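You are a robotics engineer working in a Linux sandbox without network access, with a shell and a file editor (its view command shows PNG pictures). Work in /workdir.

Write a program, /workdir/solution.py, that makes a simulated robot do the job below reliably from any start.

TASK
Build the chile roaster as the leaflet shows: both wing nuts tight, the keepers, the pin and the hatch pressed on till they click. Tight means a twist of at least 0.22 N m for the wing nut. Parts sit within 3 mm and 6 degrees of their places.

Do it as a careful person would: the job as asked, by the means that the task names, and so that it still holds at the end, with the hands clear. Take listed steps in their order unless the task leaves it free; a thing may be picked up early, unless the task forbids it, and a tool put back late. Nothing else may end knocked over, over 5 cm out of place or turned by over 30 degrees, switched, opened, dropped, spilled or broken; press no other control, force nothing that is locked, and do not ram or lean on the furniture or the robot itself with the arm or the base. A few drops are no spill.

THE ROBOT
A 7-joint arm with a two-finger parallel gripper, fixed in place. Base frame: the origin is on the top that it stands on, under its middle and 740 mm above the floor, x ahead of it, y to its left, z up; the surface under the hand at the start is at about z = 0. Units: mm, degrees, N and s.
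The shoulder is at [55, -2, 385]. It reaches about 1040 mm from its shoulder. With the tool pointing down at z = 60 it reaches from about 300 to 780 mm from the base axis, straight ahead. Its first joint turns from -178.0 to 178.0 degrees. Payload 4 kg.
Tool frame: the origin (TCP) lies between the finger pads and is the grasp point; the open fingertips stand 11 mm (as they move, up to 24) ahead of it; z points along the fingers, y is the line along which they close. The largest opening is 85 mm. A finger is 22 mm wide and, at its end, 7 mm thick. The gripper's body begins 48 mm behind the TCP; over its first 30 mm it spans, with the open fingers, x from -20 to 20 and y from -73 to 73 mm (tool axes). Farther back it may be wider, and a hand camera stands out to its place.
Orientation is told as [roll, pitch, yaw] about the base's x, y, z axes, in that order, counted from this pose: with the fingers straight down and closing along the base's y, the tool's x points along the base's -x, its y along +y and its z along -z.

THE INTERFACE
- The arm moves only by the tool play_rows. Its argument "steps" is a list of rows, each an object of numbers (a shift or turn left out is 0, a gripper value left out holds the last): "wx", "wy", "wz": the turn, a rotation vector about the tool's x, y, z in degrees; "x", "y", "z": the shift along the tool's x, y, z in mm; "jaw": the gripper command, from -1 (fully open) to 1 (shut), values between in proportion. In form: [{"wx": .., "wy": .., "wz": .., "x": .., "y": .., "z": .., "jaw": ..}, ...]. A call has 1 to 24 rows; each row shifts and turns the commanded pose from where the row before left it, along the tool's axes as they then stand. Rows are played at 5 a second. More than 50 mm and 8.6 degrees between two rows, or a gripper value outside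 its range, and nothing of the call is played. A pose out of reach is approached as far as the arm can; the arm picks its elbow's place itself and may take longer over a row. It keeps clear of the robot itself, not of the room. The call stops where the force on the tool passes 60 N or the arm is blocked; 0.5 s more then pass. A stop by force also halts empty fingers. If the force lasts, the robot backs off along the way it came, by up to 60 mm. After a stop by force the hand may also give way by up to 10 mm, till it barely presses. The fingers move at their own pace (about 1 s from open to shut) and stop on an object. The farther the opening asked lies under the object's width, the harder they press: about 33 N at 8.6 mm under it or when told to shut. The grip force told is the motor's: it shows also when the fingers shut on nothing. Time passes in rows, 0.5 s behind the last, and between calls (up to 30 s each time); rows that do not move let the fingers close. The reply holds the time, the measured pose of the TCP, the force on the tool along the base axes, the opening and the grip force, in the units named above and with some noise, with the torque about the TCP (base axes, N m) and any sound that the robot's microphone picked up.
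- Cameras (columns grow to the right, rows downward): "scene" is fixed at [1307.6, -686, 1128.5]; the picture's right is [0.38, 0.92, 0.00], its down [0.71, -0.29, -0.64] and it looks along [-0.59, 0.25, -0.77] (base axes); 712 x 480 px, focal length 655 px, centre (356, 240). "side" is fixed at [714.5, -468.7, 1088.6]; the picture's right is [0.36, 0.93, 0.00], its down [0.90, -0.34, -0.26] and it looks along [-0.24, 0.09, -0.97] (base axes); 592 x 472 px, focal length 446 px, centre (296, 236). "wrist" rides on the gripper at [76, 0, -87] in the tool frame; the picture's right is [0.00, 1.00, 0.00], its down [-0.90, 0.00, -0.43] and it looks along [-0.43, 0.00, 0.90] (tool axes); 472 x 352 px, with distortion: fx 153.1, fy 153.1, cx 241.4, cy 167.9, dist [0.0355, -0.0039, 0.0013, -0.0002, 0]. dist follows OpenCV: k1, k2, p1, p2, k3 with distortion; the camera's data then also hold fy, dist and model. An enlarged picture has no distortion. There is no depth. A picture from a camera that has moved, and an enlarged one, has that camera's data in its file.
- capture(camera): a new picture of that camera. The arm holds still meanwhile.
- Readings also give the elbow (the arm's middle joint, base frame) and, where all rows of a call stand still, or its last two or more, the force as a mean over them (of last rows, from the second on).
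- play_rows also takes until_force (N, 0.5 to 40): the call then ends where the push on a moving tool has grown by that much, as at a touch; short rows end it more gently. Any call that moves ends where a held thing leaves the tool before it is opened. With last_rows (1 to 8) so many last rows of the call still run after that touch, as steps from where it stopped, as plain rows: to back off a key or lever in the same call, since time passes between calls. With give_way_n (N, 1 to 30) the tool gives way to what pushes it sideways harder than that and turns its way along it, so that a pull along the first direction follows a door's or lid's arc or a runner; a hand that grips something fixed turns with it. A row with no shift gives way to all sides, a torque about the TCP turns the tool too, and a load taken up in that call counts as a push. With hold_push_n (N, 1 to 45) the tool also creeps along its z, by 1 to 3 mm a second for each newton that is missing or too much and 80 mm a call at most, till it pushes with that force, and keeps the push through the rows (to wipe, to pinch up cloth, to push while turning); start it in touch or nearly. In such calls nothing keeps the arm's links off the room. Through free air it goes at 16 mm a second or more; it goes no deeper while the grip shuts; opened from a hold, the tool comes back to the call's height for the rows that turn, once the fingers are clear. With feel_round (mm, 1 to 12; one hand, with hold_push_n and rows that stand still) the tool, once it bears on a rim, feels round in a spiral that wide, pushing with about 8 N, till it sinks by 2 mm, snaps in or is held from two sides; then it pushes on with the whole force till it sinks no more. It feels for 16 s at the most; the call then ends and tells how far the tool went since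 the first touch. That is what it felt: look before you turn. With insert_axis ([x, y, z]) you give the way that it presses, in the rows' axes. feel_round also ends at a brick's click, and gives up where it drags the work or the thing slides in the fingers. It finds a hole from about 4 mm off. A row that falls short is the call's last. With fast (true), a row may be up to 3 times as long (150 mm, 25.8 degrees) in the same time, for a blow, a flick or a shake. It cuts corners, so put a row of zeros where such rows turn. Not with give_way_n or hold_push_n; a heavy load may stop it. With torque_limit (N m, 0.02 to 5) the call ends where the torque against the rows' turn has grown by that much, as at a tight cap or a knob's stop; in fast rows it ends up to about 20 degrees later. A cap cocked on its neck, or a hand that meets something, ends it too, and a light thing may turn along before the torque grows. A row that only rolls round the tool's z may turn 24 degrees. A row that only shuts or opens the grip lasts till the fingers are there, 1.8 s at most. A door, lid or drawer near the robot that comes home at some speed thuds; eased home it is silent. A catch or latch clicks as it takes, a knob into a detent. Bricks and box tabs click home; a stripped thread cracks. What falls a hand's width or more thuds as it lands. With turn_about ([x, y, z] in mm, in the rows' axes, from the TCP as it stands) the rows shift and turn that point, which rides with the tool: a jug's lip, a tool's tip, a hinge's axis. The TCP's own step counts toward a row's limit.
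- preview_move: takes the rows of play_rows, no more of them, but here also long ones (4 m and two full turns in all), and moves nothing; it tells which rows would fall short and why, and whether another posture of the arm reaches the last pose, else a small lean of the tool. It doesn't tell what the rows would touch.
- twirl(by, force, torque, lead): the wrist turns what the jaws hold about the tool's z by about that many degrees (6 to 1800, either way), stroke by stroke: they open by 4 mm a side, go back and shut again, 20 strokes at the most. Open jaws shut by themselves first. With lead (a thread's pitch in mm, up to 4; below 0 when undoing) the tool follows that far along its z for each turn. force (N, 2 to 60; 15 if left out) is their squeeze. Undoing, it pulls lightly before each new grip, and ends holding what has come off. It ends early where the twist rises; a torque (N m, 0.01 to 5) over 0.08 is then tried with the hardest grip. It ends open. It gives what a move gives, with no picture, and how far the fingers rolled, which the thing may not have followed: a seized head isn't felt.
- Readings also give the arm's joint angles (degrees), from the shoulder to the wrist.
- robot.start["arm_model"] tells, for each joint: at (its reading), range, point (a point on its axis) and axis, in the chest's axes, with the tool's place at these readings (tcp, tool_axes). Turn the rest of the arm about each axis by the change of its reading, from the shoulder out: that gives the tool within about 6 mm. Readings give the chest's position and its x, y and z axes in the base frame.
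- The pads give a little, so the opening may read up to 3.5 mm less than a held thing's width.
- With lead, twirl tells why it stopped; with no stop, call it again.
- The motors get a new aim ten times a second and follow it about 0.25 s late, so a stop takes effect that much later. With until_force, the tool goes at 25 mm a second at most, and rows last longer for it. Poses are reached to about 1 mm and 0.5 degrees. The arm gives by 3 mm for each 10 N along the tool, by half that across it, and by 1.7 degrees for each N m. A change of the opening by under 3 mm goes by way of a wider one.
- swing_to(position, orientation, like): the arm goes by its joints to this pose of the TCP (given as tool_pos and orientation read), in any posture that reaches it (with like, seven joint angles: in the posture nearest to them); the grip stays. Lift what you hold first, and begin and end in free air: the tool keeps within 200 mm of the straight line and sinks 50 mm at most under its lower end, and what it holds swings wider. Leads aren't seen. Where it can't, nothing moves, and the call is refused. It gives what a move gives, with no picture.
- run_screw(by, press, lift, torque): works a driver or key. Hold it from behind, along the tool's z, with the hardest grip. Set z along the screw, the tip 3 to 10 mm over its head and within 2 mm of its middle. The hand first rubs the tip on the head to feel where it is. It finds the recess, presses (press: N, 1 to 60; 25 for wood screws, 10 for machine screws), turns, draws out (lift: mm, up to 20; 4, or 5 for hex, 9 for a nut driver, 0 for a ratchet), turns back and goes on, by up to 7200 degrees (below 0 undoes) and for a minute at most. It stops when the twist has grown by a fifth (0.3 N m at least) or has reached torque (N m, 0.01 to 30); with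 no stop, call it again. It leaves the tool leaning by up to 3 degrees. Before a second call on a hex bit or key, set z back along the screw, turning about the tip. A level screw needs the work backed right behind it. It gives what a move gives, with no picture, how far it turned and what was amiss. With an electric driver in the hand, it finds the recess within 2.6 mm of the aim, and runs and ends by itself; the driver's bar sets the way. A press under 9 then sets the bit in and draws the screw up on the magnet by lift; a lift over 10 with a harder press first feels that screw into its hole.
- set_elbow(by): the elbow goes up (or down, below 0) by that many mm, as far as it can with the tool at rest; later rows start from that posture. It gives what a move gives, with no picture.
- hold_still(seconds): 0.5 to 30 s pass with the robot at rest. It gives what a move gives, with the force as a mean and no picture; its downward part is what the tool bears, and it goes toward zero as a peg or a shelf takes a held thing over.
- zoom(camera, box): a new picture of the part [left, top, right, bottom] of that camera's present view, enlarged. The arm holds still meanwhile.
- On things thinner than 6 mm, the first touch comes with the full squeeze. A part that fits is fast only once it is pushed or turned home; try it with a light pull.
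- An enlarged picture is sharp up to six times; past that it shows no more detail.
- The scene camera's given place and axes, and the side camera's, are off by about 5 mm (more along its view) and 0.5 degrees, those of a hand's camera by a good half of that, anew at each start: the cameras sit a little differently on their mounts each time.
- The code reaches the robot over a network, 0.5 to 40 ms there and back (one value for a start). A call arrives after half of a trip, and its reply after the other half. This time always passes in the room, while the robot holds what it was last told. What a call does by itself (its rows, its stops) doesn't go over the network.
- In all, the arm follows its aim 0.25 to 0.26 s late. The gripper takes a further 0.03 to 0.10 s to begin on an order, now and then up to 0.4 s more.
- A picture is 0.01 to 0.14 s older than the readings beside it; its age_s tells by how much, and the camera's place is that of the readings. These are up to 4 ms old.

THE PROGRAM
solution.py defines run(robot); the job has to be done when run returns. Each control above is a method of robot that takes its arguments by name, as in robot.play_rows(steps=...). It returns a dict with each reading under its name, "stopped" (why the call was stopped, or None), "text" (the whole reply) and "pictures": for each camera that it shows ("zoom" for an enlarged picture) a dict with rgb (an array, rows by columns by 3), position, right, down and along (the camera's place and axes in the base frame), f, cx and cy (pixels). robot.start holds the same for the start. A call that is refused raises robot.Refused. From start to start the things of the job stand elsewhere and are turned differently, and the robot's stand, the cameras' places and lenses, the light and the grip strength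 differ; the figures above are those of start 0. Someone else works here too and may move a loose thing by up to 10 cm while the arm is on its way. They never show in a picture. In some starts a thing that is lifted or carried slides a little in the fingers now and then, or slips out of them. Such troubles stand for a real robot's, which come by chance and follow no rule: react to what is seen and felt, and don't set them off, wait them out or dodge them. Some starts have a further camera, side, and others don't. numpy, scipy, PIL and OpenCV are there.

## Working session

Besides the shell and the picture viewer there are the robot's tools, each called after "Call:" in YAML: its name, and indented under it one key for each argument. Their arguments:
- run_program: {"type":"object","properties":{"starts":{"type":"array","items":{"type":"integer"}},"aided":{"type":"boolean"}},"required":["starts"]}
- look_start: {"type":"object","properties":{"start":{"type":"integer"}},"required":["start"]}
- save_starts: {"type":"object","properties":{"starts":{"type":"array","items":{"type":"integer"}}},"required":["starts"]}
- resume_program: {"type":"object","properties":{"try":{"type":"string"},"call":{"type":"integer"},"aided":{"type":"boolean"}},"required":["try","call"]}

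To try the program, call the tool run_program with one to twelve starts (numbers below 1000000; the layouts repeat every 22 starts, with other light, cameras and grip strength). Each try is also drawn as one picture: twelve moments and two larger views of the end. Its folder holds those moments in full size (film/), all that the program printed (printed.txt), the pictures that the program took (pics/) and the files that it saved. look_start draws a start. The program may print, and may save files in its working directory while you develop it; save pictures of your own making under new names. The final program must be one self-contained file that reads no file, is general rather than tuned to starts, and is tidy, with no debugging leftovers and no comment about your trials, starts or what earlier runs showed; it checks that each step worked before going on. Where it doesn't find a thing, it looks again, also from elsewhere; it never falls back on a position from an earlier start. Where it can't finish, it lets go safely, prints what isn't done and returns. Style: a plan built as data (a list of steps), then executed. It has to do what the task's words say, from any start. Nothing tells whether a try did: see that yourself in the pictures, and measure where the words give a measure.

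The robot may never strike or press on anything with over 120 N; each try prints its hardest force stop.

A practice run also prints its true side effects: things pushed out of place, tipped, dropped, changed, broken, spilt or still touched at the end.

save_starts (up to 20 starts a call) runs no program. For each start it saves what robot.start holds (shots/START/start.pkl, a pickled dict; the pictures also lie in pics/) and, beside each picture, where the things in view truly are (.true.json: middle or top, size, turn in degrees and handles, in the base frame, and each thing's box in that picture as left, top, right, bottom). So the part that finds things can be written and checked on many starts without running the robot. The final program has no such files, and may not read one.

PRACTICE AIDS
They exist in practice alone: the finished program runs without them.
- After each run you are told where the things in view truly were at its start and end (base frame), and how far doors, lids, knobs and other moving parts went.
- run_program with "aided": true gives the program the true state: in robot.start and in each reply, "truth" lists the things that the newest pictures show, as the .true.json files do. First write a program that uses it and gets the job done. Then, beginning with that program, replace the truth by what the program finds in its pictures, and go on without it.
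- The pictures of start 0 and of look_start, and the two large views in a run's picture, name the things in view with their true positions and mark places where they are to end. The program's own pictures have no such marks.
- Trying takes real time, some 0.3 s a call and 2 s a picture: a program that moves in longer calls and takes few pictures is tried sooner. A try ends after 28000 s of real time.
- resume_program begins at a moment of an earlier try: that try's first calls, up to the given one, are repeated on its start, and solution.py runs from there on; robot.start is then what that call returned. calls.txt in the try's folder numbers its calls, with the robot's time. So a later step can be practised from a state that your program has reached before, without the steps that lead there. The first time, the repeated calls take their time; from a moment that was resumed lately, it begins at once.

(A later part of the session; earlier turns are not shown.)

```bash
cd /workdir; cat src/h_skills.py
```

```text
# ----------------------------------------------------------------------------
# Fetching a part and fitting it, and setting things right after a setback.
# ----------------------------------------------------------------------------

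GIVE = 0.7           # the arm gives by up to so many mm for each N
HOME = 3.5           # a part that stops this near to its place is taken to be in


class Fitter:
    """parts: what is fitted so far, by name; clicked: those held by a catch; jobs: the work on each nut.

    The part in hand goes from source to goal.
    """

    def __init__(self, robot):
        self.cell = Cell(robot)
        self.arm, self.eyes = self.cell.arm, Eyes(self.cell)
        self.survey, self.parts, self.clicked, self.jobs = Survey(self.eyes), {}, [], {}
        self.grip = self.source = self.goal = self.holder_home = None
        self.heard, self.begun = 0, set()

    def carry_on(self):
        """Notes where the held thing is now, and checks that it is still held."""
        thing = self.cell.held
        thing.pose = self.arm.pose @ self.cell.in_hand
        if self.arm.is_empty or "left the tool" in (self.arm.stopped or ""):
            raise Setback(f"the {thing.kind} slipped out")

    def present_grip(self):
        return replace(self.grip, pose=inverse(self.cell.in_hand))

    def take_hold(self, thing):
        cell, arm, grip = self.cell, self.arm, self.grip
        arm.open(grip.width + grip.spare)
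        cell.travel(thing.pose @ grip.pose @ shift(0, 0, -STAND_OFF))
        if not thing.host:
            self.eyes.confirm(thing)
        tool = thing.pose @ grip.pose
        arm.move(tool @ shift(0, 0, 10 - STAND_OFF))
        arm.line(tool, 5, rest=1, until_force=6)
        if apart(arm.pose, tool)[0] < 4:
            arm.shut()
        note("gripped", arm.width, grip.width, (inverse(tool) @ arm.pose)[:3, 3], arm.force)
        if arm.is_empty or abs(arm.width - grip.width) > 3.5:
            self.open_and_leave()
            if not thing.host:
                cell.things.remove(thing)
            raise Setback(f"the fingers missed the {thing.kind}")
        cell.in_hand = shift((inverse(arm.pose) @ tool)[:3, 3] * (1, 0, 1)) @ inverse(grip.pose)

    def open_and_leave(self):
        self.arm.open(self.grip.width + self.grip.spare)
        self.cell.held = None
        self.arm.move(self.arm.pose @ shift(0, 0, -STAND_OFF), 15, rest=2)

    def pick(self, thing):
        """Grips the thing and lifts it off its station, but not into anything that stands over it."""
        cell, arm = self.cell, self.arm
        self.take_hold(thing)
        cell.held = thing
        path = [shift(-self.source.way * up) @ arm.aim for up in np.arange(1.5, self.source.stroke + 16, 2)]
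        rooms = [cell.room(cell.moving(tool), 4) for tool in path] + [-np.inf]
        top = next(i for i, room in enumerate(rooms) if room > 0 and rooms[i + 1] < min(room - 0.2, 3) or i == len(path) - 1)
        arm.move(path[top], 10, rest=2)

    def stops(self, thing, rests, spots=4, step=45):
        """Stations on the table where the thing may be put down to be gripped anew. A lying pin is lower than a slanted fingertip."""
        cell, stations = self.cell, []
        for (cost, spot), rest, yaw in itertools.product(cell.free_spots(thing, spots), rests, range(0, 360, step)):
            spins, slack = (range(0, 360, 30), 8.5) if thing.kind == "pin" and abs(rest[2, 2]) < 0.5 else ([0], 0)
            place = shift(*spot, 0) @ turn(Z, yaw) @ rest
            stations += [Station(cell.one("stand"), place @ turn(Z, spin), stroke=10, cost=cost, slack=slack) for spin in spins]
        return [station for station in stations if cell.room([(thing.shape, station.pose)], 8, [thing]) >= 8]

    def shifts(self, thing):
        """Moves over the table after which a thing can be gripped, or at least drawn nearer, with their costs."""
        cell, inward = self.cell, unit((SHOULDER - thing.middle) * (1, 1, 0))

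        def is_open(start, move):
            return cell.room([(thing.shape, shift(start + t * move) @ thing.pose) for t in np.arange(1, 7) / 6], 3, [thing]) >= 3

        for move in prism([point for radius in (30, 50, 80, 130) for point in circle(radius, n=18)], 2, [0]):
            cost = cell.spot_costs(thing, (thing.middle + move)[None, :2], -30)[0]
            if cost < np.inf and is_open(0, move):
                ends = [shift(move - short * unit(move)) @ turn_about(thing.middle, Z, angle) @ thing.pose
                        for short, angle in ((8, 0), (18, 15), (18, -15))]
                misses = sum(not can_grip(cell, thing, end) for end in ends)
                if misses < 3 or any(is_open(move, apply(turn(Z, angle), 130 * inward)) for angle in (0, 25, -25)):
                    yield cost + 1.7 * misses, move

    def shoves(self, thing):
        """Ways to shift a thing with the shut fingertips: the tool at the start and the move, the best first."""
        cell, hand, tools = self.cell, hand_at(0), []
        aside = cross(unit((thing.middle - SHOULDER) * (1, 1, 0)), Z)
        for lean, slant, spin in itertools.product(range(0, 70, 10), range(-32, 33, 8), (0, 90, -90)):
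            tool = turn(Z, slant) @ turn(aside, lean) @ frame(aside, -Z) @ turn(Z, spin)
            tool = placed(tool, thing.middle - apply(tool, (0, 0, tip_reach(0))))
            tool = shift(0, 0, 3 - lowest([(hand, tool)])) @ tool
            if cell.can_reach(tool) and apply(tool, (0, 0, tip_reach(0)))[2] < 14:
                tools.append(((lean / 40) ** 2 + abs(slant) / 60 + abs(spin) / 200, tool))
        pairs = itertools.product(tools, self.shifts(thing))
        for (_, tool), (_, move) in sorted(pairs, key=lambda pair: pair[0][0] + pair[1][0]):
            while posture(tool) is not None and gap(hand, tool, thing.shape, thing.pose, 5) < 5:
                tool = shift(-2 * unit(move)) @ tool
            path = [shift(share * move + up * Z) @ tool for share in (0, 1, 0.4, 0.7) for up in (0, 30)]
            if all(cell.room([(hand, step)], 4, [thing]) >= 4 and cell.can_reach(step) for step in path):
                yield tool, move

    def shove(self, things):
        """Shifts one of these things, which no grip can take as they lie, to a better place; it is then to be found anew."""
        cell, arm = self.cell, self.arm
        for thing, tool, move in ((thing, *shove) for thing in things for shove in self.shoves(thing)):
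            arm.shut()
            cell.travel(shift(0, 0, 30) @ tool)
            if arm.line(tool, 5, until_force=4):
                arm.line(shift(move + Z) @ tool, 5, until_force=9)
            note("shove", move, arm.pose[:3, 3] - tool[:3, 3], angle_between(tool[:3, 2], -Z), arm.force, arm.stopped)
            arm.move(shift(30 * Z - 4 * unit(move)) @ arm.pose, 10)
            return cell.things.remove(thing)
        if not self.make_way(things[0]):
            cell.things.remove(things[0])

    def make_way(self, thing):
        """Sets the holder aside if it is bare and stands next to this thing; returns whether it did."""
        for holder in self.cell.every("holder"):
            bare = self.cell.room([(holder.shape, holder.pose)], 3, [holder]) >= 3
            if bare and self.holder_home is None and 0 < norm(holder.middle - thing.middle) < 200:
                self.holder_home = Station(self.cell.one("stand"), holder.pose, stroke=10)
                self.fetch("holder", self.stops(holder, [ORIGIN]))
                self.put_down(self.goal)
                return True
        return False

    def put_holder_back(self):
        holders, home = self.cell.every("holder"), self.holder_home
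        if home and not any(max(apart(holder.pose, home.pose)) < 12 for holder in holders):
            self.fetch("holder", [home])
            self.put_down(home)

    def routes(self, things, goals, makeshift):
        """For each thing that can be taken to a goal: the cost, the first grip, where that leads, the start and the thing."""
        for thing in things:
            source = Station(self.cell.one("stand"), thing.pose, stroke=6)
            if apart(thing.pose, goals[0].pose)[0] < goals[0].stroke:
                source = replace(goals[0], place=inverse(goals[0].host.pose) @ thing.pose)
            rests = FIRM_RESTS[thing.kind]
            if makeshift and thing.lies_flat:
                rests = [*rests, shift(-thing.middle * (1, 1, 0)) @ thing.pose]
            stops = self.stops(thing, rests, 8, 15) if makeshift else self.stops(thing, rests)
            with contextlib.suppress(Setback):
                yield *find_route(self.cell, thing, source, stops, goals, makeshift), source, thing

    def fetch(self, kind, goals):
        """Takes the handiest loose part of this kind, with a grip that suits one of the goals."""
        loose = [thing for thing in self.cell.every(kind) if not thing.host]
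        if not loose:
            raise Setback(f"no {kind} is found")
        loose = [thing for thing in loose if apart(thing.pose, goals[0].pose)[0] < 60] or loose
        for _ in range(5):
            routes = list(self.routes(loose, goals, False)) or list(self.routes(loose, goals, True))
            if not routes:
                break
            _, self.grip, self.goal, self.source, thing = min(routes, key=lambda route: route[0])
            note("route", kind, _, "lean", angle_between((thing.pose @ self.grip.pose)[:3, 2], -Z), angle_between((self.goal.pose @ self.grip.pose)[:3, 2], -Z), self.grip.width, self.grip.spare, self.goal in goals, thing.pose[2, :3], self.goal.pose[2, :3])
            self.pick(thing)
            if self.goal in goals:
                return thing
            self.put_down(self.goal)
            loose = [thing]
        self.shove(loose)
        raise Setback(f"no grip leads the {kind} to its place")

    def tool_for(self, station, short):
        return shift(-station.way * short) @ station.pose @ inverse(self.cell.in_hand)

    def offset(self, station):
        """How far the held thing is short of the station, and beside the way there."""
        self.carry_on()
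        miss = self.cell.held.pose[:3, 3] - station.pose[:3, 3]
        return -miss @ station.way, miss - station.way * (miss @ station.way)

    def hover(self, station):
        """A pose of the tool short of the station, raised as far as need be for its camera to see what it holds."""
        cell, options = self.cell, []
        for up in (0, 25, 50):
            tool = shift(0, 0, up) @ self.tool_for(station, station.stroke + 14)
            cell.held.pose = tool @ cell.in_hand
            if not up or cell.can_reach(tool):
                options.append((self.eyes.share_seen("wrist", cell.held, tool) - up / 300, up, tool))
        note("hover", [option[0] for option in options])
        return max(options)[2]

    def centre_on(self, station, onward, aside=0 * X):
        """Moves the held thing onward, and most of the way to the station's axis or to a line this far aside of it."""
        self.arm.move(shift(station.way * onward + 0.7 * (aside - self.offset(station)[1])) @ self.arm.aim, 5, rest=1)

    def bring(self, station):
        """Takes the held thing to just short of where it goes in, by what the cameras see of both."""
        cell = self.cell
        cell.travel(self.hover(station))
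        self.carry_on()
        self.eyes.sight()
        if awkwardness(cell, cell.held, station, self.present_grip(), -2) is None:
            raise Setback(f"the {cell.held.kind} has slid too far in the fingers")
        self.arm.move(self.tool_for(station, station.stroke + 7), 8, rest=1)
        for _ in range(2):
            self.centre_on(station, 2)
        note("over", self.offset(station))

    def push(self, station, force, past, stride=2.5, **options):
        """Moves the held thing in until it meets this force or is this far past its place; returns how far short it is."""
        arm = self.arm
        arm.line(shift(station.way * (self.offset(station)[0] + past)) @ arm.aim, stride, until_force=force, **options)
        note("pushed", force, self.offset(station), arm.force, arm.width, arm.stopped and arm.stopped[18:50])
        return self.offset(station)[0]

    def let_go(self, lead):
        """Opens the fingers with the tool's aim this far ahead of the tool, and draws back."""
        self.arm.move(placed(self.arm.aim, self.arm.pose[:3, 3] + lead), rest=1)
        self.carry_on()
        self.open_and_leave()

    def put_down(self, station):
        """Lowers the held thing until it bears, or the fingertips all but touch the table."""
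        thing = self.cell.held
        release = replace(station, slack=0).release(thing.shape, self.grip) or station
        self.cell.travel(self.tool_for(release, station.stroke + 20))
        self.push(release, 2.5, min(8, lowest([(hand_at(self.arm.width), self.tool_for(release, 0))]) - 0.5))
        self.let_go(0 * Z)
        thing.pose = shift((thing.pose - release.pose)[:3, 3] * (1, 1, 0)) @ station.pose
        self.eyes.confirm(thing)

    def has_clicked(self):
        """Whether the part that is being put in was last heard to click."""
        return self.arm.sounds[self.heard:][-1:] in (["snap"], ["click"])

    def side_steps(self, station):
        """Lifts the held part off the rim where it has caught, and sets it over a new spot each time that it's asked."""
        ring = prism(circle(1.4, n=7)[[0, 3, 6, 2, 5, 1, 4]], 2, [0])
        for aside in [0 * X, *apply(frame(station.pose[:3, 1], station.way), ring)]:
            self.centre_on(station, -2.5, aside)
            self.centre_on(station, 0.5, aside)
            yield True

    def press_home(self, station, click):
        """Presses the held part in, trying and feeling for its place if need be; returns whether it is in."""
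        arm, side_steps = self.arm, self.side_steps(station)
        short = self.push(station, 4, 5)
        while short > station.stroke - 3.5 and next(side_steps, False):
            short = self.push(station, 3, 5, 1.5)
        if short > HOME and not self.has_clicked():
            arm.press(station.way, 9, feel_round=3)
            short = self.offset(station)[0]
            note("felt", self.offset(station), arm.force, arm.stopped, arm.sounds)
        for force in (10, 16, 26):
            if click and not self.has_clicked() and -HOME - 1.5 < short < HOME + 3:
                short = self.push(station, force, min(short, 0) + 2 + force * GIVE)
        return self.has_clicked() if click else abs(short) < HOME

    def relieve(self, station, unloaded):
        """Yields to what pushes the held part across its way."""
        arm = self.arm
        for _ in range(4):
            arm.follow([arm.aim], rest=2)
            load = arm.force - unloaded
            load -= station.way * (load @ station.way)
            note("  load", load @ station.pose[:3, :3], self.offset(station)[1] @ station.pose[:3, :3])
            if norm(load) < 1.2:
                return
            arm.move(shift(0.25 * load) @ arm.aim)

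    def slide_home(self, station):
        """Slides the held part, which meets no stop, to its place; returns whether it is there."""
        arm, side_steps = self.arm, self.side_steps(station)
        arm.follow([arm.aim], rest=3)
        unloaded, short = arm.force, self.offset(station)[0]
        for _ in range(16):
            before, short = short, self.push(station, 2.5, 0, 1.5)
            self.relieve(station, unloaded)
            caught = before - short < 0.7 and short > station.stroke - 6
            if abs(short) < 0.8 or caught and not next(side_steps, False):
                break
        note("slid", self.offset(station))
        return abs(self.offset(station)[0]) < 2

    def draw_back(self, station):
        self.arm.move(shift(-station.way * (station.stroke + 14 - self.offset(station)[0])) @ self.arm.aim, 5)

    def insert(self, station, step):
        for _ in range(3):
            self.bring(station)
            self.heard = len(self.arm.sounds)
            if self.slide_home(station) if step.slides else self.press_home(station, step.click):
                return
            self.draw_back(station)
        raise Setback(f"the {step.kind} doesn't go in")

    def mount(self, step):
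        cell, host = self.cell, self.parts[step.host]
        goals = [Station(host, step.place @ turn(Z, angle), step.along, step.stroke) for angle in step.twins]
        if host.kind == "drum":
            self.level(host, 2.5 if step in self.begun else 6)
        self.begun.add(step)
        if all(thing.host for thing in cell.every(step.kind)):
            cell.things.append(Thing(step.kind, goals[0].pose))
            self.eyes.inspect(cell.things[-1], goals[0])
        thing = self.fetch(step.kind, goals)
        station = self.goal
        self.insert(station, step)
        self.let_go(station.way * 1.8 * step.click)
        if host.kind == "drum":
            self.eyes.examine(host)
        self.eyes.inspect(thing, station)
        off = norm(apply(thing.pose, [0 * X, thing.shape.middle]) - apply(station.pose, [0 * X, thing.shape.middle])).min()
        tilt = angle_between(thing.pose[:3, 2], station.pose[:3, 2])
        note("sits", off, tilt, self.arm.sounds[self.heard:])
        if not (off < HOME and tilt < 7 + 4 * step.slides or off < 10 and self.has_clicked()):
            raise Setback(f"the {step.kind} doesn't sit right")
        thing.pose, thing.host, self.parts[step.name] = station.pose, host, thing
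        self.clicked += [thing] * step.click

    def steer(self, thing, place):
        """Grips the drum or a part of it, turns the drum level by it and lets it go at this place on the drum, if a grip allows."""
        cell, drum = self.cell, self.parts["drum"]
        level = drum.pose @ turn(X, -drum.lean)
        start, goal = (Station(thing, inverse(thing.pose) @ pose, stroke=0) for pose in (thing.pose, level @ place))
        try:
            self.grip = find_route(cell, thing, start, [], [goal])[1]
        except Setback:
            return False
        self.take_hold(thing)
        self.arm.line(level @ place @ inverse(cell.in_hand), 1.5, rest=2)
        self.open_and_leave()
        cell.move(drum, level)
        return True

    def set_true(self, crank):
        """Sets the crank right where it has shifted or turned as it was let go; it always droops a little."""
        eyes, drum = self.eyes, crank.host
        place, hub = inverse(drum.pose) @ crank.pose, 7.5 * X
        for _ in range(3):
            views = eyes.examine(drum)
            eyes.come_to_see(crank)
            guesses = [drum.pose @ place @ turn(Y, 4) @ turn(X, angle) for angle in (0, 7, -7)]
            body = eyes.refit(crank, views + eyes.close_ups(crank, 12), (6, 4, 4, 2, 1, 1), guesses, axes=drum.pose[:3, :3], pivot=hub)
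            error = inverse(drum.pose @ place) @ body.pose
            note("true", apply(error, hub) - hub, rotvec(error), drum.lean, body.support, body.samples)
            if body.support < 0.7:
                return
            crank.pose = body.pose
            if abs(apply(error, hub) - hub)[0] < 1.5 and abs(rotvec(error)[2]) < 2 and abs(drum.lean) < 5 or not self.steer(crank, place):
                return

    def level(self, handle, within=3):
        """Turns the drum by this handle, itself or a part of it, until its opening is uppermost."""
        drum = self.parts["drum"]
        self.eyes.examine(drum)
        for _ in range(3):
            note("lean", drum.lean)
            if abs(drum.lean) < within or not self.steer(handle, inverse(drum.pose) @ handle.pose):
                return
            self.eyes.examine(drum)

    def press_again(self, thing):
        """Presses on the top of a fitted part with the shut fingertips."""
        cell, arm = self.cell, self.arm
        station = Station(thing, ORIGIN, stroke=0)
        tips = [shift(0, 0, thing.shape.high[2]) @ turn(Z, spin) @ turn(Y, lean) @ DOWN @ shift(0, 0, -tip_reach(0))
                for lean in (0, 10, -10) for spin in range(0, 360, 45)]
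        tip = next((tip for tip in tips if awkwardness(cell, thing, station, Grip(tip, 0, 0, 0), 3) is not None), None)
        if tip is None:
            raise Setback(f"there is no room to press the {thing.kind}")
        arm.shut()
        cell.travel(shift(0, 0, 12) @ thing.pose @ tip)
        arm.line(shift(0, 0, -9) @ thing.pose @ tip, 1.5, until_force=8)
        note("pressed", thing.kind, (arm.pose @ inverse(tip) @ inverse(thing.pose))[:3, 3], arm.force, arm.sounds)
        arm.move(shift(0, 0, 25) @ arm.pose, 10)

    def secure(self):
        """Presses the parts that have clicked again while one is heard to have come loose; returns whether all hold."""
        def all_hold():
            return len(self.arm.sounds) - 2 * self.arm.sounds.count("pop") >= len(self.clicked)

        for thing in self.clicked:
            if not all_hold():
                self.press_again(thing)
        return all_hold()

    def set_aside(self):
        """Puts the held thing down: in a firm rest if its grip allows that, else where it was, else in any rest."""
        cell, thing, grip = self.cell, self.cell.held, self.present_grip()

        def leaning(station):
            return angle_between((station.pose @ grip.pose)[:3, 2], -Z)

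        was = [self.source] if self.source is not self.goal and self.source.host.kind == "stand" else []
        for stations in (self.stops(thing, FIRM_RESTS[thing.kind]), was, self.stops(thing, OTHER_RESTS[thing.kind])):
            for station in sorted(stations, key=lambda station: station.cost + (leaning(station) / 32) ** 2):
                if leaning(station) < STEEPEST and awkwardness(cell, thing, station.release(thing.shape, grip), grip, 0.3) is not None:
                    return self.put_down(station)
        hanging = self.arm.pose @ cell.in_hand
        low = lowest([(thing.shape, hanging)])
        self.put_down(Station(cell.one("stand"), placed(hanging, (*cell.free_spots(thing)[0][1], hanging[2, 3] - low))))

    def rise(self):
        """Takes the hand straight up, as far as it can, clear of all that stands on the table."""
        arm = self.arm
        for rise in np.arange(ALL_CLEAR + 70 - lowest(self.cell.moving(arm.pose)), 5, -25):
            if self.cell.can_reach(shift(0, 0, rise) @ arm.pose):
                return arm.line(shift(0, 0, rise) @ arm.pose, 5, until_force=15)

    def empty_hand(self):
        """Puts down what the hand holds, or notes where it has dropped, and takes the hand clear."""
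        cell, arm, thing, goal = self.cell, self.arm, self.cell.held, self.goal
        if thing:
            arm.shut()
            beyond = apart(arm.pose @ cell.in_hand, goal.pose)[0] - goal.stroke
            caught = abs(arm.width - self.grip.width) > 3.5 and cell.room([(hand_at(arm.width), arm.pose)], 2) < 2
            if caught:
                self.open_and_leave()
            if caught or arm.is_empty:
                cell.held = None
                if beyond < 30 and goal.host.kind != "stand":
                    with contextlib.suppress(Setback):
                        self.eyes.inspect(thing, goal)
                else:
                    cell.things.remove(thing)
            else:
                if beyond < 5:
                    self.draw_back(goal)
                self.set_aside()
        self.rise()

    def recover(self):
        place = self.arm.pose[:3, 3]
        if self.grip:
            self.grip.cost += 1
        self.empty_hand()
        self.survey.recheck(place)
```

```bash
cd /workdir; cat src/i_nut.py src/j_plan.py
```

```text
# ----------------------------------------------------------------------------
# Wing nuts. The upright leaves no room to twirl the hand, so the nut goes down
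# by short strokes, each with the hold that suits the way its wings stand.
# ----------------------------------------------------------------------------

PITCH, THREAD = 1.0, 6.0
SEAT = shift(0, 0, FOOT_TOP - PLATE_TOP)     # of a nut on its upright
SNUG, FELT, FIRM, TIGHT = 0.13, 0.17, 0.27, 0.35     # N m
STIFFENING = 0.007           # a snug nut gains at least so many N m for each degree
HUB_LAG = 23.0               # the wings trail a hold on the hub by this angle
LIFT = 21.0


@dataclass(eq=False)
class Hold:
    """pose: the tool in the nut's frame. gain: how far the nut turns beyond the hand. bears: the twist that it can give."""
    pose: np.ndarray
    opening: float
    cost: float
    gain: float
    bears: float
    press: float = 0.0

    def at(self, angle):
        """The tool over the seat. The weak hold on one wing leans out as it nears the upright."""
        lean = 0 if self.bears > SNUG else np.clip(abs(angle) - 52, 0, 42)
        return turn(Z, angle) @ turn_about((14, 0, 17.5), Y, lean) @ self.pose


def make_holds():
    """Holds on one wing, pressing on both wings, on hub and wing, and across the wings so that shutting turns the nut."""
    holds = []
    for side in (0, 180):
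        def tips(lag, out, up, lean, width):
            return turn(Z, -lag) @ shift(out, 0, up) @ turn(Y, lean) @ turn(Z, side) @ DOWN @ shift(0, 0, -tip_reach(width))

        holds.append(Hold(tips(0, 19.8, 11, 0, 3), 13, 0, 0, SNUG))
        holds.append(Hold(tips(0, 10, 12.9, 0, 3), 13, 8, -16, TIGHT, press=10))
        for lean, out, up in ((0, 8, 3), (8, 8, 3.7), (15, 8, 4.8), (22, 7, 6), (30, 5, 7.4)):
            holds.append(Hold(tips(15, out, up, lean, 14), 24, lean / 3, -10, TIGHT if lean > 10 else FIRM))
        for lean, (lag, opening) in itertools.product((0, 8, 15, 22), ((86, 43), (77, 43), (66, 42), (54, 39), (40, 33))):
            gain = (lag - HUB_LAG) * np.clip((82 - lag) / 20, 0, 1)
            holds.append(Hold(tips(lag, 0, 4.5 + lean / 10, lean, 14), opening, lean / 2 + max(0, lag - 66), gain, FIRM))
    return holds


HOLDS = make_holds()


class NutJob:
    """Runs down and tightens one nut.

    failures counts each hold's strokes that failed or left it short of tight; drags those, by their start, that moved the base.
    """

    def __init__(self, fitter, nut):
        self.cell, self.arm, self.eyes, self.nut = fitter.cell, fitter.arm, fitter.eyes, nut
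        self.roll_at, self.failures, self.drags = functools.cache(self.roll_at), collections.Counter(), collections.Counter()
        self.tightness = self.turned = 0.0

    @property
    def seat(self):
        return self.nut.host.pose @ SEAT

    @property
    def level(self):
        """The seat, raised to where the nut now is."""
        return self.seat @ shift(0, 0, self.height(self.nut.pose))

    def height(self, pose):
        return np.clip((inverse(self.seat) @ pose)[2, 3], 0, THREAD + 1)

    def angle(self, pose):
        """How far this pose is turned about the stud."""
        pose = inverse(self.seat) @ pose
        return np.degrees(np.arctan2(-pose[0, 1], pose[1, 1]))

    def look(self):
        """Finds the build and the way the wings stand; returns whether the nut was seen."""
        eyes, nut, bodies = self.eyes, self.nut, []
        views = [eyes.zoom("wrist", apply(self.seat, box((-30, 22), (-36, 36), (0, 25))), 0)]
        eyes.refit_build(views)
        for extra in range(0, 180, 15):
            bodies.append(Body(nut.shape, nut.pose @ turn(Z, extra), (0.1, 0.1, 10, 0.25, 0.25, 1)))
            fit(bodies[-1:], views, self.cell.scenery(nut), reach=3)
            if bodies[-1].support > 0.85:
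                break
        body = max(bodies, key=lambda body: body.support)
        trace("nut", [body], views, [nut.pose])
        if body.support > 0.6:
            nut.pose = self.seat @ shift(0, 0, self.height(blend(nut.pose, body.pose, 0.25))) @ turn(Z, self.angle(body.pose))
        return body.support > 0.6

    def find_nut(self):
        self.eyes.come_to_see(self.nut)
        if not self.look() and not any(self.eyes.go_and_see(self.nut, distance) and self.look() for distance in (190, 260)):
            if self.turned < 360:
                self.cell.things.remove(self.nut)
            raise Setback("the nut isn't seen on its stud")

    def roll_at(self, hold, angle):
        """The hand's roll with this hold on the nut at this angle; None if there is no room."""
        tool = self.seat @ hold.at(angle)
        opened = hand_at(hold.opening)
        if self.cell.can_reach(tool) and self.cell.can_reach(shift(0, 0, LIFT + THREAD) @ tool):
            if self.cell.room([(opened, tool), (opened, shift(0, 0, LIFT) @ tool)], 1.5, [self.nut]) >= 1.5:
                return roll(posture(tool))
        return None

    def best_stroke(self, snug):
        """The hold that turns the nut farthest, or a snug one hardest, with the angles where its stroke starts and ends."""
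        options = []
        for hold, start in itertools.product(HOLDS, wrap(self.angle(self.nut.pose) + np.array([0, 180]))):
            end = first = 4 * int(np.ceil(start / 4 - 0.35))
            if (hold.bears == SNUG if snug else hold.press) or self.roll_at(hold, first) is None:
                continue
            while self.roll_at(hold, end - 4) is not None and abs(self.roll_at(hold, end - 4) - self.roll_at(hold, end)) < 60:
                end -= 4
            if start - end > 5 and self.cell.can_reach(shift(0, 0, LIFT) @ self.level @ hold.at(start)):
                worth = start - end + hold.gain
                if snug:
                    worth = min(start - end + min(0, hold.gain), 35) + 18 * (hold.bears == TIGHT)
                else:
                    worth *= 0.7 ** self.drags[hold, round(start / 45)] ** 2
                detour = abs(self.roll_at(hold, first) - roll(self.arm.joints)) / (40 if snug else 12)
                options.append((worth - hold.cost - detour - 12 * self.failures[hold], hold, start, end))
        if not options:
            raise Setback("there is no room to turn the nut")
        return max(options, key=lambda option: option[0])[1:]

    def twist(self):
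        return (self.arm.torque + cross(self.arm.pose[:3, 3] - self.seat[:3, 3], self.arm.force) / 1000)[2]

    def wrench(self, hold, path, angle, end):
        """Turns a snug nut on in small steps while the hold lasts; returns the angle reached and the most twist held."""
        arm, twists = self.arm, []
        while (hold.press or arm.width > 11) and angle - 3 >= end and sum(twists[-3:]) < 3 * TIGHT:
            angle -= 3
            arm.follow([path(angle)], rest=2)
            twists.append(self.twist())
            note("  ", angle, twists[-1], arm.width, arm.force)
        for _ in range(4):
            arm.follow([arm.aim])
            twists.append(self.twist())
        note("  rest", twists[-4:])
        return angle, np.convolve(twists, np.full(4, 0.25), "valid").max()

    def stroke(self, hold, start, end):
        """Turns the nut until it is tight or the stroke ends; returns the twist that it took, if it is snug."""
        arm, nut, level = self.arm, self.nut, self.level

        def path(angle, up=-hold.press):
            return shift(0, 0, up) @ level @ hold.at(angle)

        def arc(first, last, stride, *up):
            return thinned([path(angle, *up) for angle in np.linspace(first, last, 90)], stride)

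        if abs(arm.width - hold.opening) > 3:
            arm.open(hold.opening)
        self.cell.travel(path(start, LIFT), rest=1)
        angle, twist = start, 0.0
        if arm.line(path(start, 0), 5, until_force=6):
            widths = [*np.arange(hold.opening - 5, 6, -5), 0, 0]
            shutting = [path(start - 0.2 * i, 0) for i in range(1, len(widths) + 1)]
            pressing = [path(start - 0.2 * len(widths), -depth) for depth in np.arange(2, hold.press + 1, 2)]
            turning = arc(start - 0.2 * len(widths), end, 4.2 if self.drags[hold, round(start / 45)] else 8.2)
            arm.follow(shutting + pressing + turning, widths=widths, torque_limit=SNUG)
            angle = start - 120 + wrap(self.angle(arm.pose) - self.angle(path(start)) + 120)
            note("stroke", HOLDS.index(hold), start, end, "to", angle, "w", arm.width, arm.force, "q3", arm.joints[2], arm.stopped and arm.stopped[:50])
            if "torque" in (arm.stopped or ""):
                angle, twist = self.wrench(hold, path, angle, end) if hold.bears > SNUG else (angle, SNUG)
                note("twist", twist)
            turned = start - angle + hold.gain * np.clip((36 - arm.width) / 21, 0, 1) ** 0.5
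            nut.pose = level @ shift(0, 0, -turned / 360 * PITCH) @ turn(Z, start - turned)
            self.turned += turned
            if hold.press:
                arm.line(path(angle + 6, 0), 3)
            arm.open(min(hold.opening, arm.width + 10))
        else:
            note("landed", arm.force)
        square = start - ((self.angle(path(start)) + 90) % 180 - 90)
        back = np.clip(square if hold.bears > SNUG else 0, angle, start)
        arm.follow([path(angle, LIFT / 2), path(angle, LIFT), path(angle, LIFT), *arc(angle, back, 16, LIFT)], fast=True)
        return twist

    def is_tight(self, twist, turned):
        """Judges by the twist that a stroke met, or by an earlier one and how far the nut has turned since."""
        if twist < FELT and turned > 8:
            self.tightness = 0.0
        elif self.tightness > FELT:
            self.tightness += STIFFENING * min(turned, 12)
        self.tightness = max(self.tightness, twist)
        note("tightness", self.tightness, twist, turned) if twist else 0
        return self.tightness >= max(FIRM, 0.32 - 0.01 * self.failures.total())

    def run(self):
        twist = 0.0
        self.roll_at.cache_clear()
        self.find_nut()
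        for _ in range(80):
            seat, (hold, start, end) = self.seat, self.best_stroke(twist > 0.6 * SNUG or self.tightness > FELT)
            try:
                twist = self.stroke(hold, start, end)
            except Setback:
                self.failures[hold] += 2
                raise
            self.find_nut()
            note("nut at", self.angle(self.nut.pose), self.height(self.nut.pose), "total", self.turned, "drag", apart(seat, self.seat)[0])
            if self.is_tight(twist, (start - self.angle(self.nut.pose) + 30) % 180 - 30):
                return
            self.failures[hold] += twist > FELT
            self.drags[hold, round(start / 45)] += apart(seat, self.seat)[0] > 1.7
        raise Setback("the nut doesn't get tight")


# ----------------------------------------------------------------------------
# The plan, in the leaflet's order. Left and right are as the leaflet shows them.
# ----------------------------------------------------------------------------


@dataclass(eq=False)
class TakeStock:
    name: str

    def do(self, fitter):
        fitter.survey.begin()
        fitter.parts[self.name] = fitter.cell.one("base")


@dataclass(eq=False)
class Fit:
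    """Puts a part at its place in the host's frame, going in by stroke. twins: turns about its z that fit alike."""
    name: str
    kind: str
    host: str
    place: np.ndarray
    stroke: float
    twins: tuple = (0,)
    along: np.ndarray = field(default_factory=lambda: -Z)
    click: bool = False
    slides: bool = False

    def do(self, fitter):
        fitter.secure()
        fitter.mount(self)


@dataclass(eq=False)
class Tighten:
    name: str
    nut: str

    def do(self, fitter):
        nut = fitter.parts.pop(self.nut)
        try:
            fitter.jobs.setdefault(nut, NutJob(fitter, nut)).run()
        finally:
            if nut in fitter.cell.things:
                fitter.parts[self.nut] = nut
        fitter.parts[self.name] = nut


@dataclass(eq=False)
class Touch:
    """A finishing touch to a fitted part by one of the fitter's skills; it isn't tried again after a setback."""
    name: str
    skill: object
    part: str

    def do(self, fitter):
        fitter.parts[self.name] = None
        self.skill(fitter, fitter.parts[self.part])


@dataclass(eq=False)
class TidyUp:
    name: str

    def do(self, fitter):
        fitter.put_holder_back()
        fitter.parts[self.name] = None


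@dataclass(eq=False)
class Secure:
    name: str

    def do(self, fitter):
        if not fitter.secure():
            raise Setback("a part that came loose doesn't click again")
        fitter.parts[self.name] = None


ON_FOOT = SEAT @ shift(0, 0, THREAD) @ turn(Z, 10)
ON_FORK = shift(FORK_X - STUD_X, 0, KEEPER_Z - PLATE_TOP)
PLAN = [
    TakeStock("base"),
    Fit("left upright", "upright", "base", turn(Z, 180) @ shift(STUD_X, 0, PLATE_TOP), 18),
    Fit("right upright", "upright", "base", shift(STUD_X, 0, PLATE_TOP), 18),
    Fit("left wing nut", "nut", "left upright", ON_FOOT, 8, (0, 180)),
    Tighten("tightening the left wing nut", "left wing nut"),
    Fit("right wing nut", "nut", "right upright", ON_FOOT, 8, (0, 180)),
    Tighten("tightening the right wing nut", "right wing nut"),
    Fit("flame spreader", "spreader", "base", shift(0, 0, PLATE_TOP), 12, (0, 180)),
    Fit("drum", "drum", "base", shift(0, 0, AXLE_Z), 25),
    Fit("left keeper", "keeper", "left upright", ON_FORK, 12, (0, 180), click=True),
    Fit("right keeper", "keeper", "right upright", ON_FORK, 12, (0, 180), click=True),
    Fit("crank", "crank", "drum", shift(HUB_X, 0, 0), 35, along=-X, slides=True),
    Touch("setting the crank true", Fitter.set_true, "crank"),
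    Fit("linch pin", "pin", "drum", shift(HOLE_X, 0, -9.9), 15, range(0, 360, 30), click=True),
    Fit("hatch", "hatch", "drum", shift(0, 0, 38.9), 8, (0, 180), click=True),
    Secure("making sure of the clicks"),
    Touch("turning the hatch uppermost", Fitter.level, "hatch"),
    Secure("making sure of the clicks once more"),
    TidyUp("leaving the holder where it stood"),
]


def run(robot):
    fitter, setbacks, troubled = begin(robot), collections.Counter(), False
    while todo := [step for step in PLAN if step.name not in fitter.parts]:
        step = todo[0]
        if setbacks[step.name] >= 8 or sum(setbacks.values()) >= 30:
            break
        try:
            if troubled and fitter.parts:
                fitter.recover()
            save(fitter, step.name)
            step.do(fitter)
            troubled = False
        except Exception as trouble:
            note_trace(trouble)
            print(f"{step.name}: {trouble}")
            note("SETBACK", step.name, trouble)
            setbacks[step.name] += 1
            troubled = True
    for _ in range(3 * bool(fitter.parts)):
            fitter.empty_hand()
            break
    print("Not done: " + ", ".join(step.name for step in todo) if todo else "The roaster is built.")
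```

```bash
cd /workdir; cat src/g_eyes.py src/g_survey.py
```

```text
# ----------------------------------------------------------------------------
# Looking: enlarged pictures of things, and their poses from these.
# ----------------------------------------------------------------------------

IN_FINGERS = (4, 8, 3, 1.5, 0.6, 3)
DRUM_PLAY = (10, 0.1, 0.2, 1.0, 0.5, 0.2)
LOCALLY = (0.01, 0.01, 0.01, 1.5, 1.5, 1.5)     # how far a corrected fixed camera may be off in one enlarged picture
SEEN, WELL_SEEN, PLAIN = 0.5, 0.6, 0.85         # shares of a thing's edges that lie on edges in the pictures


def stitch(tiles, f):
    """One picture of focal length f from a square of overlapping enlarged ones, evened out in brightness."""
    low = np.array([[-np.array([t["cx"], t["cy"]]) * f / t["f"] for t in row] for row in tiles])
    high = low + [[np.array(t["rgb"].shape[1::-1]) * f / t["f"] for t in row] for row in tiles]
    corner = np.array([low[:, 0, 0].max(), low[0, :, 1].max()])
    width, height = (np.array([high[:, -1, 0].min(), high[-1, :, 1].min()]) - corner).astype(int)
    canvas = np.zeros((height, width, 3), np.float16)
    for tile, start, end in zip(itertools.chain(*tiles), (low - corner).reshape(-1, 2), (high - corner).reshape(-1, 2)):
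        (left, top), (right, bottom), ratio = np.maximum(start, 0).astype(int), end.astype(int), f / tile["f"]
        window = canvas[top:bottom, left:right]
        to = np.c_[ratio * np.eye(2), start - (left, top) + (ratio - 1) / 2]
        part = cv2.warpAffine(np.float32(tile["rgb"]) + 1, to, window.shape[1::-1], borderMode=cv2.BORDER_REPLICATE)
        shared = (window[..., 1] > 0) & (np.abs(part[..., 1] - 130) < 85)
        window[:] = part * (np.median(window[shared] / part[shared], 0) if shared.sum() > 50 else 1)
    canvas *= np.mean([tile["rgb"].mean() for tile in itertools.chain(*tiles)]) / canvas.mean(dtype=float)
    return {**tiles[0][0], "rgb": np.minimum(canvas, 255), "f": f, "cx": -corner[0], "cy": -corner[1]}


class Eyes:
    def __init__(self, cell):
        self.cell, self.arm = cell, cell.arm
        pictures = cell.robot.start["pictures"]
        self.fixed = [name for name in pictures if name != "wrist"]
        self.cameras = {name: Camera((0.6, 0.6, 0.6, 5, 5, 10), 0.35) for name in self.fixed}
        self.cameras["wrist"] = Camera((0.3, 0.3, 0.3, 3, 3, 4))
        self.whole = {name: View(pictures[name], self.cameras[name]) for name in pictures}
        self.mount = inverse(self.arm.pose) @ self.whole["wrist"].given

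    def prospect(self, name, tool=None):
        """The whole view that a camera would have, with what of the robot stands in it."""
        view, tool = self.whole[name], self.arm.pose if tool is None else tool
        view.blockers = [(hand_at(self.arm.width, name != "wrist"), tool)]
        if name == "wrist":
            view.given = tool @ self.mount
        else:
            view.blockers += self.arm.links()
        return view

    def enlarged(self, name, corner, size):
        area = np.r_[corner, corner + size].round().astype(int).tolist()
        return self.cell.robot.zoom(camera=name, box=area)["pictures"]["zoom"]

    def zoom(self, name, points, margin=8.0):
        """An enlarged picture that holds these points and a margin of so many mm."""
        whole = self.prospect(name)
        pixels, depth = whole.project(points)
        low, high = np.clip([pixels.min(0), pixels.max(0)], 0, whole.size)
        size = whole.size * np.clip(((high - low + 2 * margin * whole.f / np.median(depth)) / whole.size).max(), 1 / 6, 1)
        corner = np.clip((low + high - size) / 2, 0, whole.size - size)
        camera = self.cameras[name] if name == "wrist" else replace(self.cameras[name], doubt=LOCALLY)
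        return View(self.enlarged(name, corner, size), camera, whole.blockers)

    def panorama(self, name):
        """A fixed camera's whole view, or the hand's view over its fingers, enlarged tile by tile."""
        whole = self.prospect(name)
        across, down = ((0.165, 0.485), (0, 0.325)) if name == "wrist" else ((0, 0.325, 0.65),) * 2
        tiles = [[self.enlarged(name, whole.size * (u, v), 0.35 * whole.size) for u in across] for v in down]
        return View(stitch(tiles, whole.f / 0.35), self.cameras[name], whole.blockers)

    def share_seen(self, name, thing, tool=None):
        """How much of the thing's outline the camera has in plain sight."""
        view = self.prospect(name, tool)
        points = apply(thing.pose, thing.shape.cloud[::4])
        return np.mean(view.contains(view.project(points)[0]) & view.unblocked(points, self.cell.scenery(thing)))

    def close_ups(self, thing, margin, points=None):
        """Pictures of the thing, or of these points on it, from each fixed camera that sees it and last from the hand."""
        names = [name for name in self.fixed if self.share_seen(name, thing) > 0.25]
        return [self.zoom(name, thing.corners if points is None else points, margin) for name in [*names, "wrist"]]

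    def go_and_see(self, thing, distance, floor=40, spins=range(-150, 151, 30)):
        """Goes to the handiest pose over this floor from which the hand's camera sees the thing; returns whether it did."""
        cell, options = self.cell, []
        aside = cross(unit((thing.middle - SHOULDER) * (1, 1, 0)), Z)
        for tilt, spin in itertools.product((0, 20, 40, 55, -20), spins):
            tool = turn(aside, tilt) @ frame(aside, -Z) @ turn(Z, spin)
            tool = placed(tool, thing.middle - apply(tool, apply(self.mount, (0, -0.2 * distance, distance))))
            q = posture(tool)
            if q is not None:
                steep = angle_between(apply(tool, self.mount[:3, 3]) - thing.middle, Z)
                options.append((np.abs(q - self.arm.joints).max() / 60 + (steep / 25) ** 2, tool))
        for _, tool in sorted(options, key=lambda option: option[0]):
            shapes, margin = cell.moving(tool), 25 if floor < 100 else 50
            if lowest(shapes) > floor and cell.room(shapes, margin) >= margin and cell.can_reach(tool):
                if self.share_seen("wrist", thing, tool) > 0.5:
                    cell.travel(tool)
                    return True
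        return False

    def come_to_see(self, thing):
        """Moves the hand, by a little if that will do, to where its camera sees the thing from near."""
        cell, here = self.cell, self.arm.pose
        over = thing.corners[:, 2].max() - lowest(cell.moving(here))
        options = []
        for x, y, z in itertools.product((0, -35, 35, -70), (0, -30, 30), (14, 45)):
            move = (over + z) * Z + (here[:3, :2] @ (x, y)) * (1, 1, 0)
            if norm(here[:2, 3] + move[:2] - thing.middle[:2]) < 110:
                options.append((norm(move) / 400 - self.share_seen("wrist", thing, shift(move) @ here), shift(move) @ here))
        for cost, tool in sorted(options, key=lambda option: option[0]):
            if cost < -0.45 and cell.can_reach(tool) and cell.room(cell.moving(tool), 4) >= 4 and cell.line_is_free(here, tool):
                return self.arm.move(tool, rest=2)
        if not any(self.go_and_see(thing, distance) for distance in (180, 230, 300)):
            raise Setback(f"there is no place from which to see the {thing.kind}")

    def refit(self, thing, views, doubt, guesses=None, reach=6.0, **options):
        """The best fit from the thing's pose or from these poses, of which the first is the likeliest."""
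        bodies = []
        for guess in guesses or [thing.pose]:
            bodies.append(Body(thing.shape, guess, doubt, **options))
            fit(bodies[-1:], views, self.cell.scenery(thing), reach=reach)
            if bodies[-1].support > PLAIN:
                break
        trace(thing.kind, sorted(bodies, key=lambda body: -body.support - 0.06 * (body is bodies[0]))[:1], views, [thing.pose], len(bodies))
        return max(bodies, key=lambda body: body.support + 0.06 * (body is bodies[0]))

    def refit_build(self, views):
        """Finds the base again, near or farther off, by all that is fast on it; returns whether it was seen."""
        cell, base, bodies = self.cell, self.cell.one("base"), []
        fast = [thing for thing in cell.things if thing.host and thing.kind in ("upright", "spreader", "keeper")]
        riders = [(thing.shape, inverse(base.pose) @ thing.pose) for thing in fast]
        for doubt in (3, 8, 16):
            bodies.append(Body(base.shape, base.pose, (0.01, 0.01, doubt / 5, doubt, doubt, 0.01), riders=riders))
            fit(bodies[-1:], views, cell.scenery(base, *fast), [view.camera for view in views if view.camera.doubt is LOCALLY], 2 * doubt)
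            if bodies[-1].support > 0.7:
                break
        body = max(bodies, key=lambda body: body.support)
        trace("build", [body], views, [base.pose], len(bodies))
        if body.support > SEEN:
            cell.move(base, body.pose)
        return body.support > SEEN

    def confirm(self, thing):
        """Finds a loose thing again from where the hand is, or gives it up as lost."""
        if thing.lies_flat:
            views = [self.zoom("wrist", thing.corners, 12)]
            body = self.refit(thing, views, ON_TABLE, reach=8)
        if not thing.lies_flat or body.support < PLAIN:
            views = self.close_ups(thing, 12)
            body = self.refit(thing, views, (4, 4, 6, 4, 4, 1), reach=8)
        thing.pose = body.pose
        if body.support < WELL_SEEN:
            self.cell.things.remove(thing)
            raise Setback(f"the {thing.kind} isn't where it was")
        if thing.kind == "keeper":
            self.confirm_way_up(thing, views[-1])

    def confirm_way_up(self, keeper, view):
        """A keeper's outline is much the same whichever long face is up, but its seam and its pocket tell."""
        shape, bodies = make_keeper(detailed=True), []
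        for angle in (0, 90, 180, 270):
            pose = keeper.pose @ turn_about(shape.middle, Y, angle)
            pose = shift(0, 0, lowest([(shape, keeper.pose)]) - lowest([(shape, pose)])) @ pose
            bodies.append(Body(shape, pose @ turn(Z, 180 * (pose[2, 0] > 0.5)), ON_TABLE))
            fit(bodies[-1:], [view], self.cell.scenery(keeper), reach=3)
        best = max(bodies, key=lambda body: body.samples * (3 * body.support - 2) + 15 * (body is bodies[0]))
        note("way up", [round(body.samples * (3 * body.support - 2)) for body in bodies])
        if best is not bodies[0]:
            keeper.pose = best.pose
            raise Setback("the keeper lies on another face")

    def examine(self, drum):
        """Finds how the drum lies in its forks; returns the views of it."""
        self.come_to_see(drum)
        views = self.close_ups(drum, 15)
        self.refit_build(views)
        guesses = [drum.pose @ turn(X, angle) for angle in (0, 7, -7, 15, -15, 24, -24)]
        body = self.refit(drum, views, DRUM_PLAY, guesses, axes=drum.pose[:3, :3])
        if body.support < 0.4:
            raise Setback("the drum isn't seen in its forks")
        self.cell.move(drum, body.pose)
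        return views

    def inspect(self, thing, station):
        """Finds a part that was let go at or over its station, if need be by a search round it, or gives it up as lost."""
        cell, doubt = self.cell, (4, 4, 6, 1.5, 1.5, 2)
        thing.pose = station.pose
        self.come_to_see(thing)
        views = self.close_ups(thing, 25)
        self.refit_build(views)
        guesses = [shift(-share * station.stroke * station.way) @ station.pose @ turn(station.along, angle)
                   for angle in (0, 25, -25, 55, -55, 90) for share in (0, 0.4, 0.8)]
        body = self.refit(thing, views, doubt, guesses)
        if body.support < 0.7:
            if any(self.go_and_see(thing, distance, ALL_CLEAR) for distance in (230, 300)):
                views += self.close_ups(thing, 40)
            found = locate(thing.kind, [Clues(view, [], 0.7) for view in views], cell.scenery(thing),
                           lambda points: points[:, 2] > 0, scattered(thing.shape, station.pose))[1]
            body = self.refit(thing, views, doubt, guesses[:1] + [body.pose] + [found] * (found is not None))
        thing.pose = body.pose
        if body.support < WELL_SEEN:
            cell.things.remove(thing)
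            raise Setback(f"the {thing.kind} isn't seen at its place")

    def sight(self):
        """Finds the thing in the fingers, and what it goes on, in the same pictures."""
        cell, thing, tool = self.cell, self.cell.held, self.arm.pose
        views = self.close_ups(thing, 25)
        if not self.refit_build(views):
            raise Setback("the base isn't where it was")
        pads = (0, 0, tip_reach(self.arm.width) - 7)
        guesses = [shift(0, 0, -slide) @ tool @ turn_about(pads, Y, swing) @ cell.in_hand
                   for swing in (0, -15, 15, -35, 35, -60, 60) for slide in (0, 7)]
        body = self.refit(thing, views, IN_FINGERS, guesses, axes=tool[:3, :3], pivot=apply(inverse(cell.in_hand), pads))
        if body.support < (WELL_SEEN if apart(body.pose, guesses[0])[1] < 10 else PLAIN):
            raise Setback(f"the {thing.kind} isn't seen well in the fingers")
        thing.pose, cell.in_hand = body.pose, inverse(tool) @ body.pose


# ----------------------------------------------------------------------------
# Taking stock of the table: at the start, and whenever something is amiss.
# ----------------------------------------------------------------------------

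STOCK = ["base", "leaflet", "drum", "holder", "upright", "upright", "spreader", "hatch", "crank", "keeper", "keeper", "pin", "nut", "nut"]
MAYBE, LIKELY, SURE = 0.3, 0.45, 0.62
LOOKOUTS = [[(-320, 0), (0, 0), (320, 0)], [(470, 60), (160, -130), (-160, -130), (-470, 60)], [(-300, 130), (0, 130), (300, 130)]]


class Survey:
    def __init__(self, eyes):
        self.eyes, self.cell, self.arm = eyes, eyes.cell, eyes.arm

    def missing(self):
        return [kind for i, kind in enumerate(STOCK) if STOCK[:i].count(kind) >= len(self.cell.every(kind))]

    def spot(self, kind, clues, scenery):
        """How sure it is that the clues show a thing of this kind, and its pose."""
        cell, poses, rng = self.cell, None, np.random.default_rng(0)
        around = cell.one("base").pose if cell.every("base") else shift(450, 0, 0) @ turn(Z, 90)
        if kind == "leaflet":
            sides = around @ moves(rng.choice([0, 180], (8000, 1)) * Z, 0)
            poses = sides @ moves(rng.uniform(-35, 35, (8000, 1)) * Z, rng.uniform((-220, 110, 0), (220, 420, 0), (8000, 3)))
        bounds = (750, 480) if kind == "base" else (640, 520 if kind == "leaflet" else 400)

        def allowed(points):
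            if cell.table is not None:
                return cell.inside(points) > -130
            return (np.abs(apply(inverse(around), points)[:, :2]) < bounds).all(1)

        score, pose = locate(kind, clues, scenery, allowed, poses)
        note("spot", kind, score, pose is not None and apply(pose, SHAPES[kind].middle), pose is not None and pose[2, :3])
        return score, pose

    def look_closer(self, thing, score):
        """Finds a doubtful thing anew in close pictures; returns how sure it is then."""
        if not any(self.eyes.go_and_see(thing, distance, ALL_CLEAR) for distance in (270, 330, 400)):
            return score
        scenery = self.cell.scenery(thing)
        clues = [Clues(view, scenery, 0.7) for view in self.eyes.close_ups(thing, 85)]
        near, pose = locate(thing.kind, clues, scenery, lambda points: norm(points - thing.middle) < 30 + thing.shape.radius / 2)
        note("closer", thing.kind, near, pose is not None and apply(pose, thing.shape.middle), pose is not None and pose[2, :3])
        if near > LIKELY:
            thing.pose = pose
        return (score + 2 * near) / 3

    def add(self, kind, clues, doubtful=False):
        """Adds a thing of this kind that the clues show plainly or, if doubtful, that a closer look bears out."""
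        cell, masks, found = self.cell, [clue.free.copy() for clue in clues], False
        for _ in range(3 if doubtful else 1):
            score, pose = self.spot(kind, clues, cell.scenery())
            if score < MAYBE:
                break
            thing = Thing(kind, pose, cell.one("stand") if kind == "base" else None)
            cell.things.append(thing)
            if doubtful:
                with contextlib.suppress(Setback):
                    found = self.look_closer(thing, score) > LIKELY
            else:
                found = score > (LIKELY if kind in ("base", "leaflet") else SURE) and thing.lies_flat
            if found:
                break
            cell.things.remove(thing)
            for clue in clues:
                clue.hide(thing.shape, pose, wholly=True)
        for clue, mask in zip(clues, masks):
            clue.free = mask
            if found:
                clue.hide(thing.shape, thing.pose)
        return found

    def first_look(self):
        """Finds the base and the leaflet well enough for the arm to move; returns the fixed cameras' views."""
        cell, arm = self.cell, self.arm
        for height in (350, 450, 550):
            arm.move(placed(arm.pose, (*arm.pose[:2, 3], max(arm.pose[2, 3], height))), rest=2)
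            views = [self.eyes.panorama(name) for name in self.eyes.fixed]
            for view in views if height == 350 else [*views, self.eyes.panorama("wrist")]:
                clues = [Clues(view, cell.scenery())]
                if all(self.add(kind, clues) for kind in self.missing() if kind in ("base", "leaflet")):
                    return views
        raise Setback(f"the {self.missing()[0]} isn't found")

    def calibrate(self):
        """Corrects the hand's camera, and places the base, by views of it from several sides."""
        eyes, base, views = self.eyes, self.cell.one("base"), []
        for spin in np.array([110, 0, -110]) * (1 if self.arm.joints[6] < 0 else -1):
            if any(eyes.go_and_see(base, distance, ALL_CLEAR, [spin * share]) for share in (1, 0.7) for distance in (290, 360)):
                views.append(eyes.zoom("wrist", base.corners, 25))
        body = Body(base.shape, base.pose, (0.02, 0.02, 3, 15, 15, 0.05))
        fit([body], views, self.cell.scenery(base), reach=30)
        fit([body], views, self.cell.scenery(base), [eyes.cameras["wrist"]], 10)
        trace("calibrate", [body], views, [base.pose])
        if len(views) < 2 or body.support < SEEN:
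            raise Setback("the hand's camera doesn't see the base")
        base.pose = body.pose

    def align(self, views, kinds, reach):
        """Corrects the fixed cameras by the things of these kinds."""
        things = [thing for kind in kinds for thing in self.cell.every(kind) if thing.lies_flat]
        bodies = [Body(thing.shape, thing.pose, (0.01,) * 6 if thing.host else (0.02, 0.02, 2, 4, 4, 0.05)) for thing in things]
        fit(bodies, views, self.cell.scenery(*things), [self.eyes.cameras[name] for name in self.eyes.fixed], reach)
        trace("align", bodies, views, [thing.pose for thing in things])
        for thing, body in zip(things, bodies):
            thing.pose = body.pose

    def look_down_on(self, places, distance=420):
        """The hand's views of these places on the table."""
        patches = [Thing("spreader", placed(self.cell.one("base").pose, (*place[:2], 125))) for place in places]
        return [self.eyes.panorama("wrist") for patch in patches if self.eyes.go_and_see(patch, distance - 125, ALL_CLEAR + 30)]

    def tour(self, lookouts):
        places = apply(self.cell.one("base").pose, prism(lookouts, 2, [0]))
        return self.look_down_on(min(places, places[::-1], key=lambda order: norm(order[0] - self.arm.pose[:3, 3])))

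    def search(self, views, kinds=STOCK, rounds=(False, True)):
        clues = [Clues(view, self.cell.scenery()) for view in views] if self.missing() else []
        for doubtful in rounds:
            for kind in self.missing():
                if kind in kinds:
                    self.add(kind, clues, doubtful)

    def search_on(self):
        """Looks again from other places for as long as something is missing."""
        for lookouts in LOOKOUTS[::-1]:
            if self.missing():
                self.search(self.tour(lookouts) + [self.eyes.panorama(name) for name in self.eyes.fixed])

    def begin(self):
        cell = self.cell
        cell.things = cell.every("stand")
        views = self.first_look()
        self.calibrate()
        self.align(views, ["base"], 30)
        views += self.tour(LOOKOUTS[0])
        base, leaflet = cell.one("base"), cell.one("leaflet")
        score, pose = self.spot("leaflet", [Clues(view, cell.scenery(leaflet)) for view in views], cell.scenery(leaflet))
        leaflet.pose = pose if score > LIKELY else leaflet.pose
        if leaflet.pose[:3, 0] @ base.pose[:3, 0] < 0:
            base.pose = base.pose @ turn(Z, 180)
        large = ["base", "drum", "holder", "upright", "spreader", "hatch"]
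        self.search(views, large, [False])
        self.align(views, large, 6)
        self.search(views)
        self.search_on()
        cell.note_table()
        keep_views(views)

    def recheck(self, place):
        """Checks the build and the loose things against new views round this place, and finds what has moved."""
        cell, eyes, base = self.cell, self.eyes, self.cell.one("base")
        views = self.look_down_on([place], 330) + [eyes.panorama(name) for name in eyes.fixed]
        if not eyes.refit_build(views):
            loose = cell.scenery(*(thing for thing in cell.things if thing.host))
            score, pose = self.spot("base", [Clues(view, loose) for view in views], loose)
            if score > MAYBE:
                cell.move(base, pose if pose[:3, 0] @ base.pose[:3, 0] > 0 else pose @ turn(Z, 180))
                eyes.refit_build(views)
        for thing in [thing for thing in cell.things if thing.kind not in ("stand", "base", "leaflet") and thing.lies_flat]:
            body = eyes.refit(thing, views, (0.01,) * 6, reach=2)
            if body.samples > 40 and body.support < SEEN:
                cell.things.remove(thing)
        self.search(views)
        self.search_on()
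```

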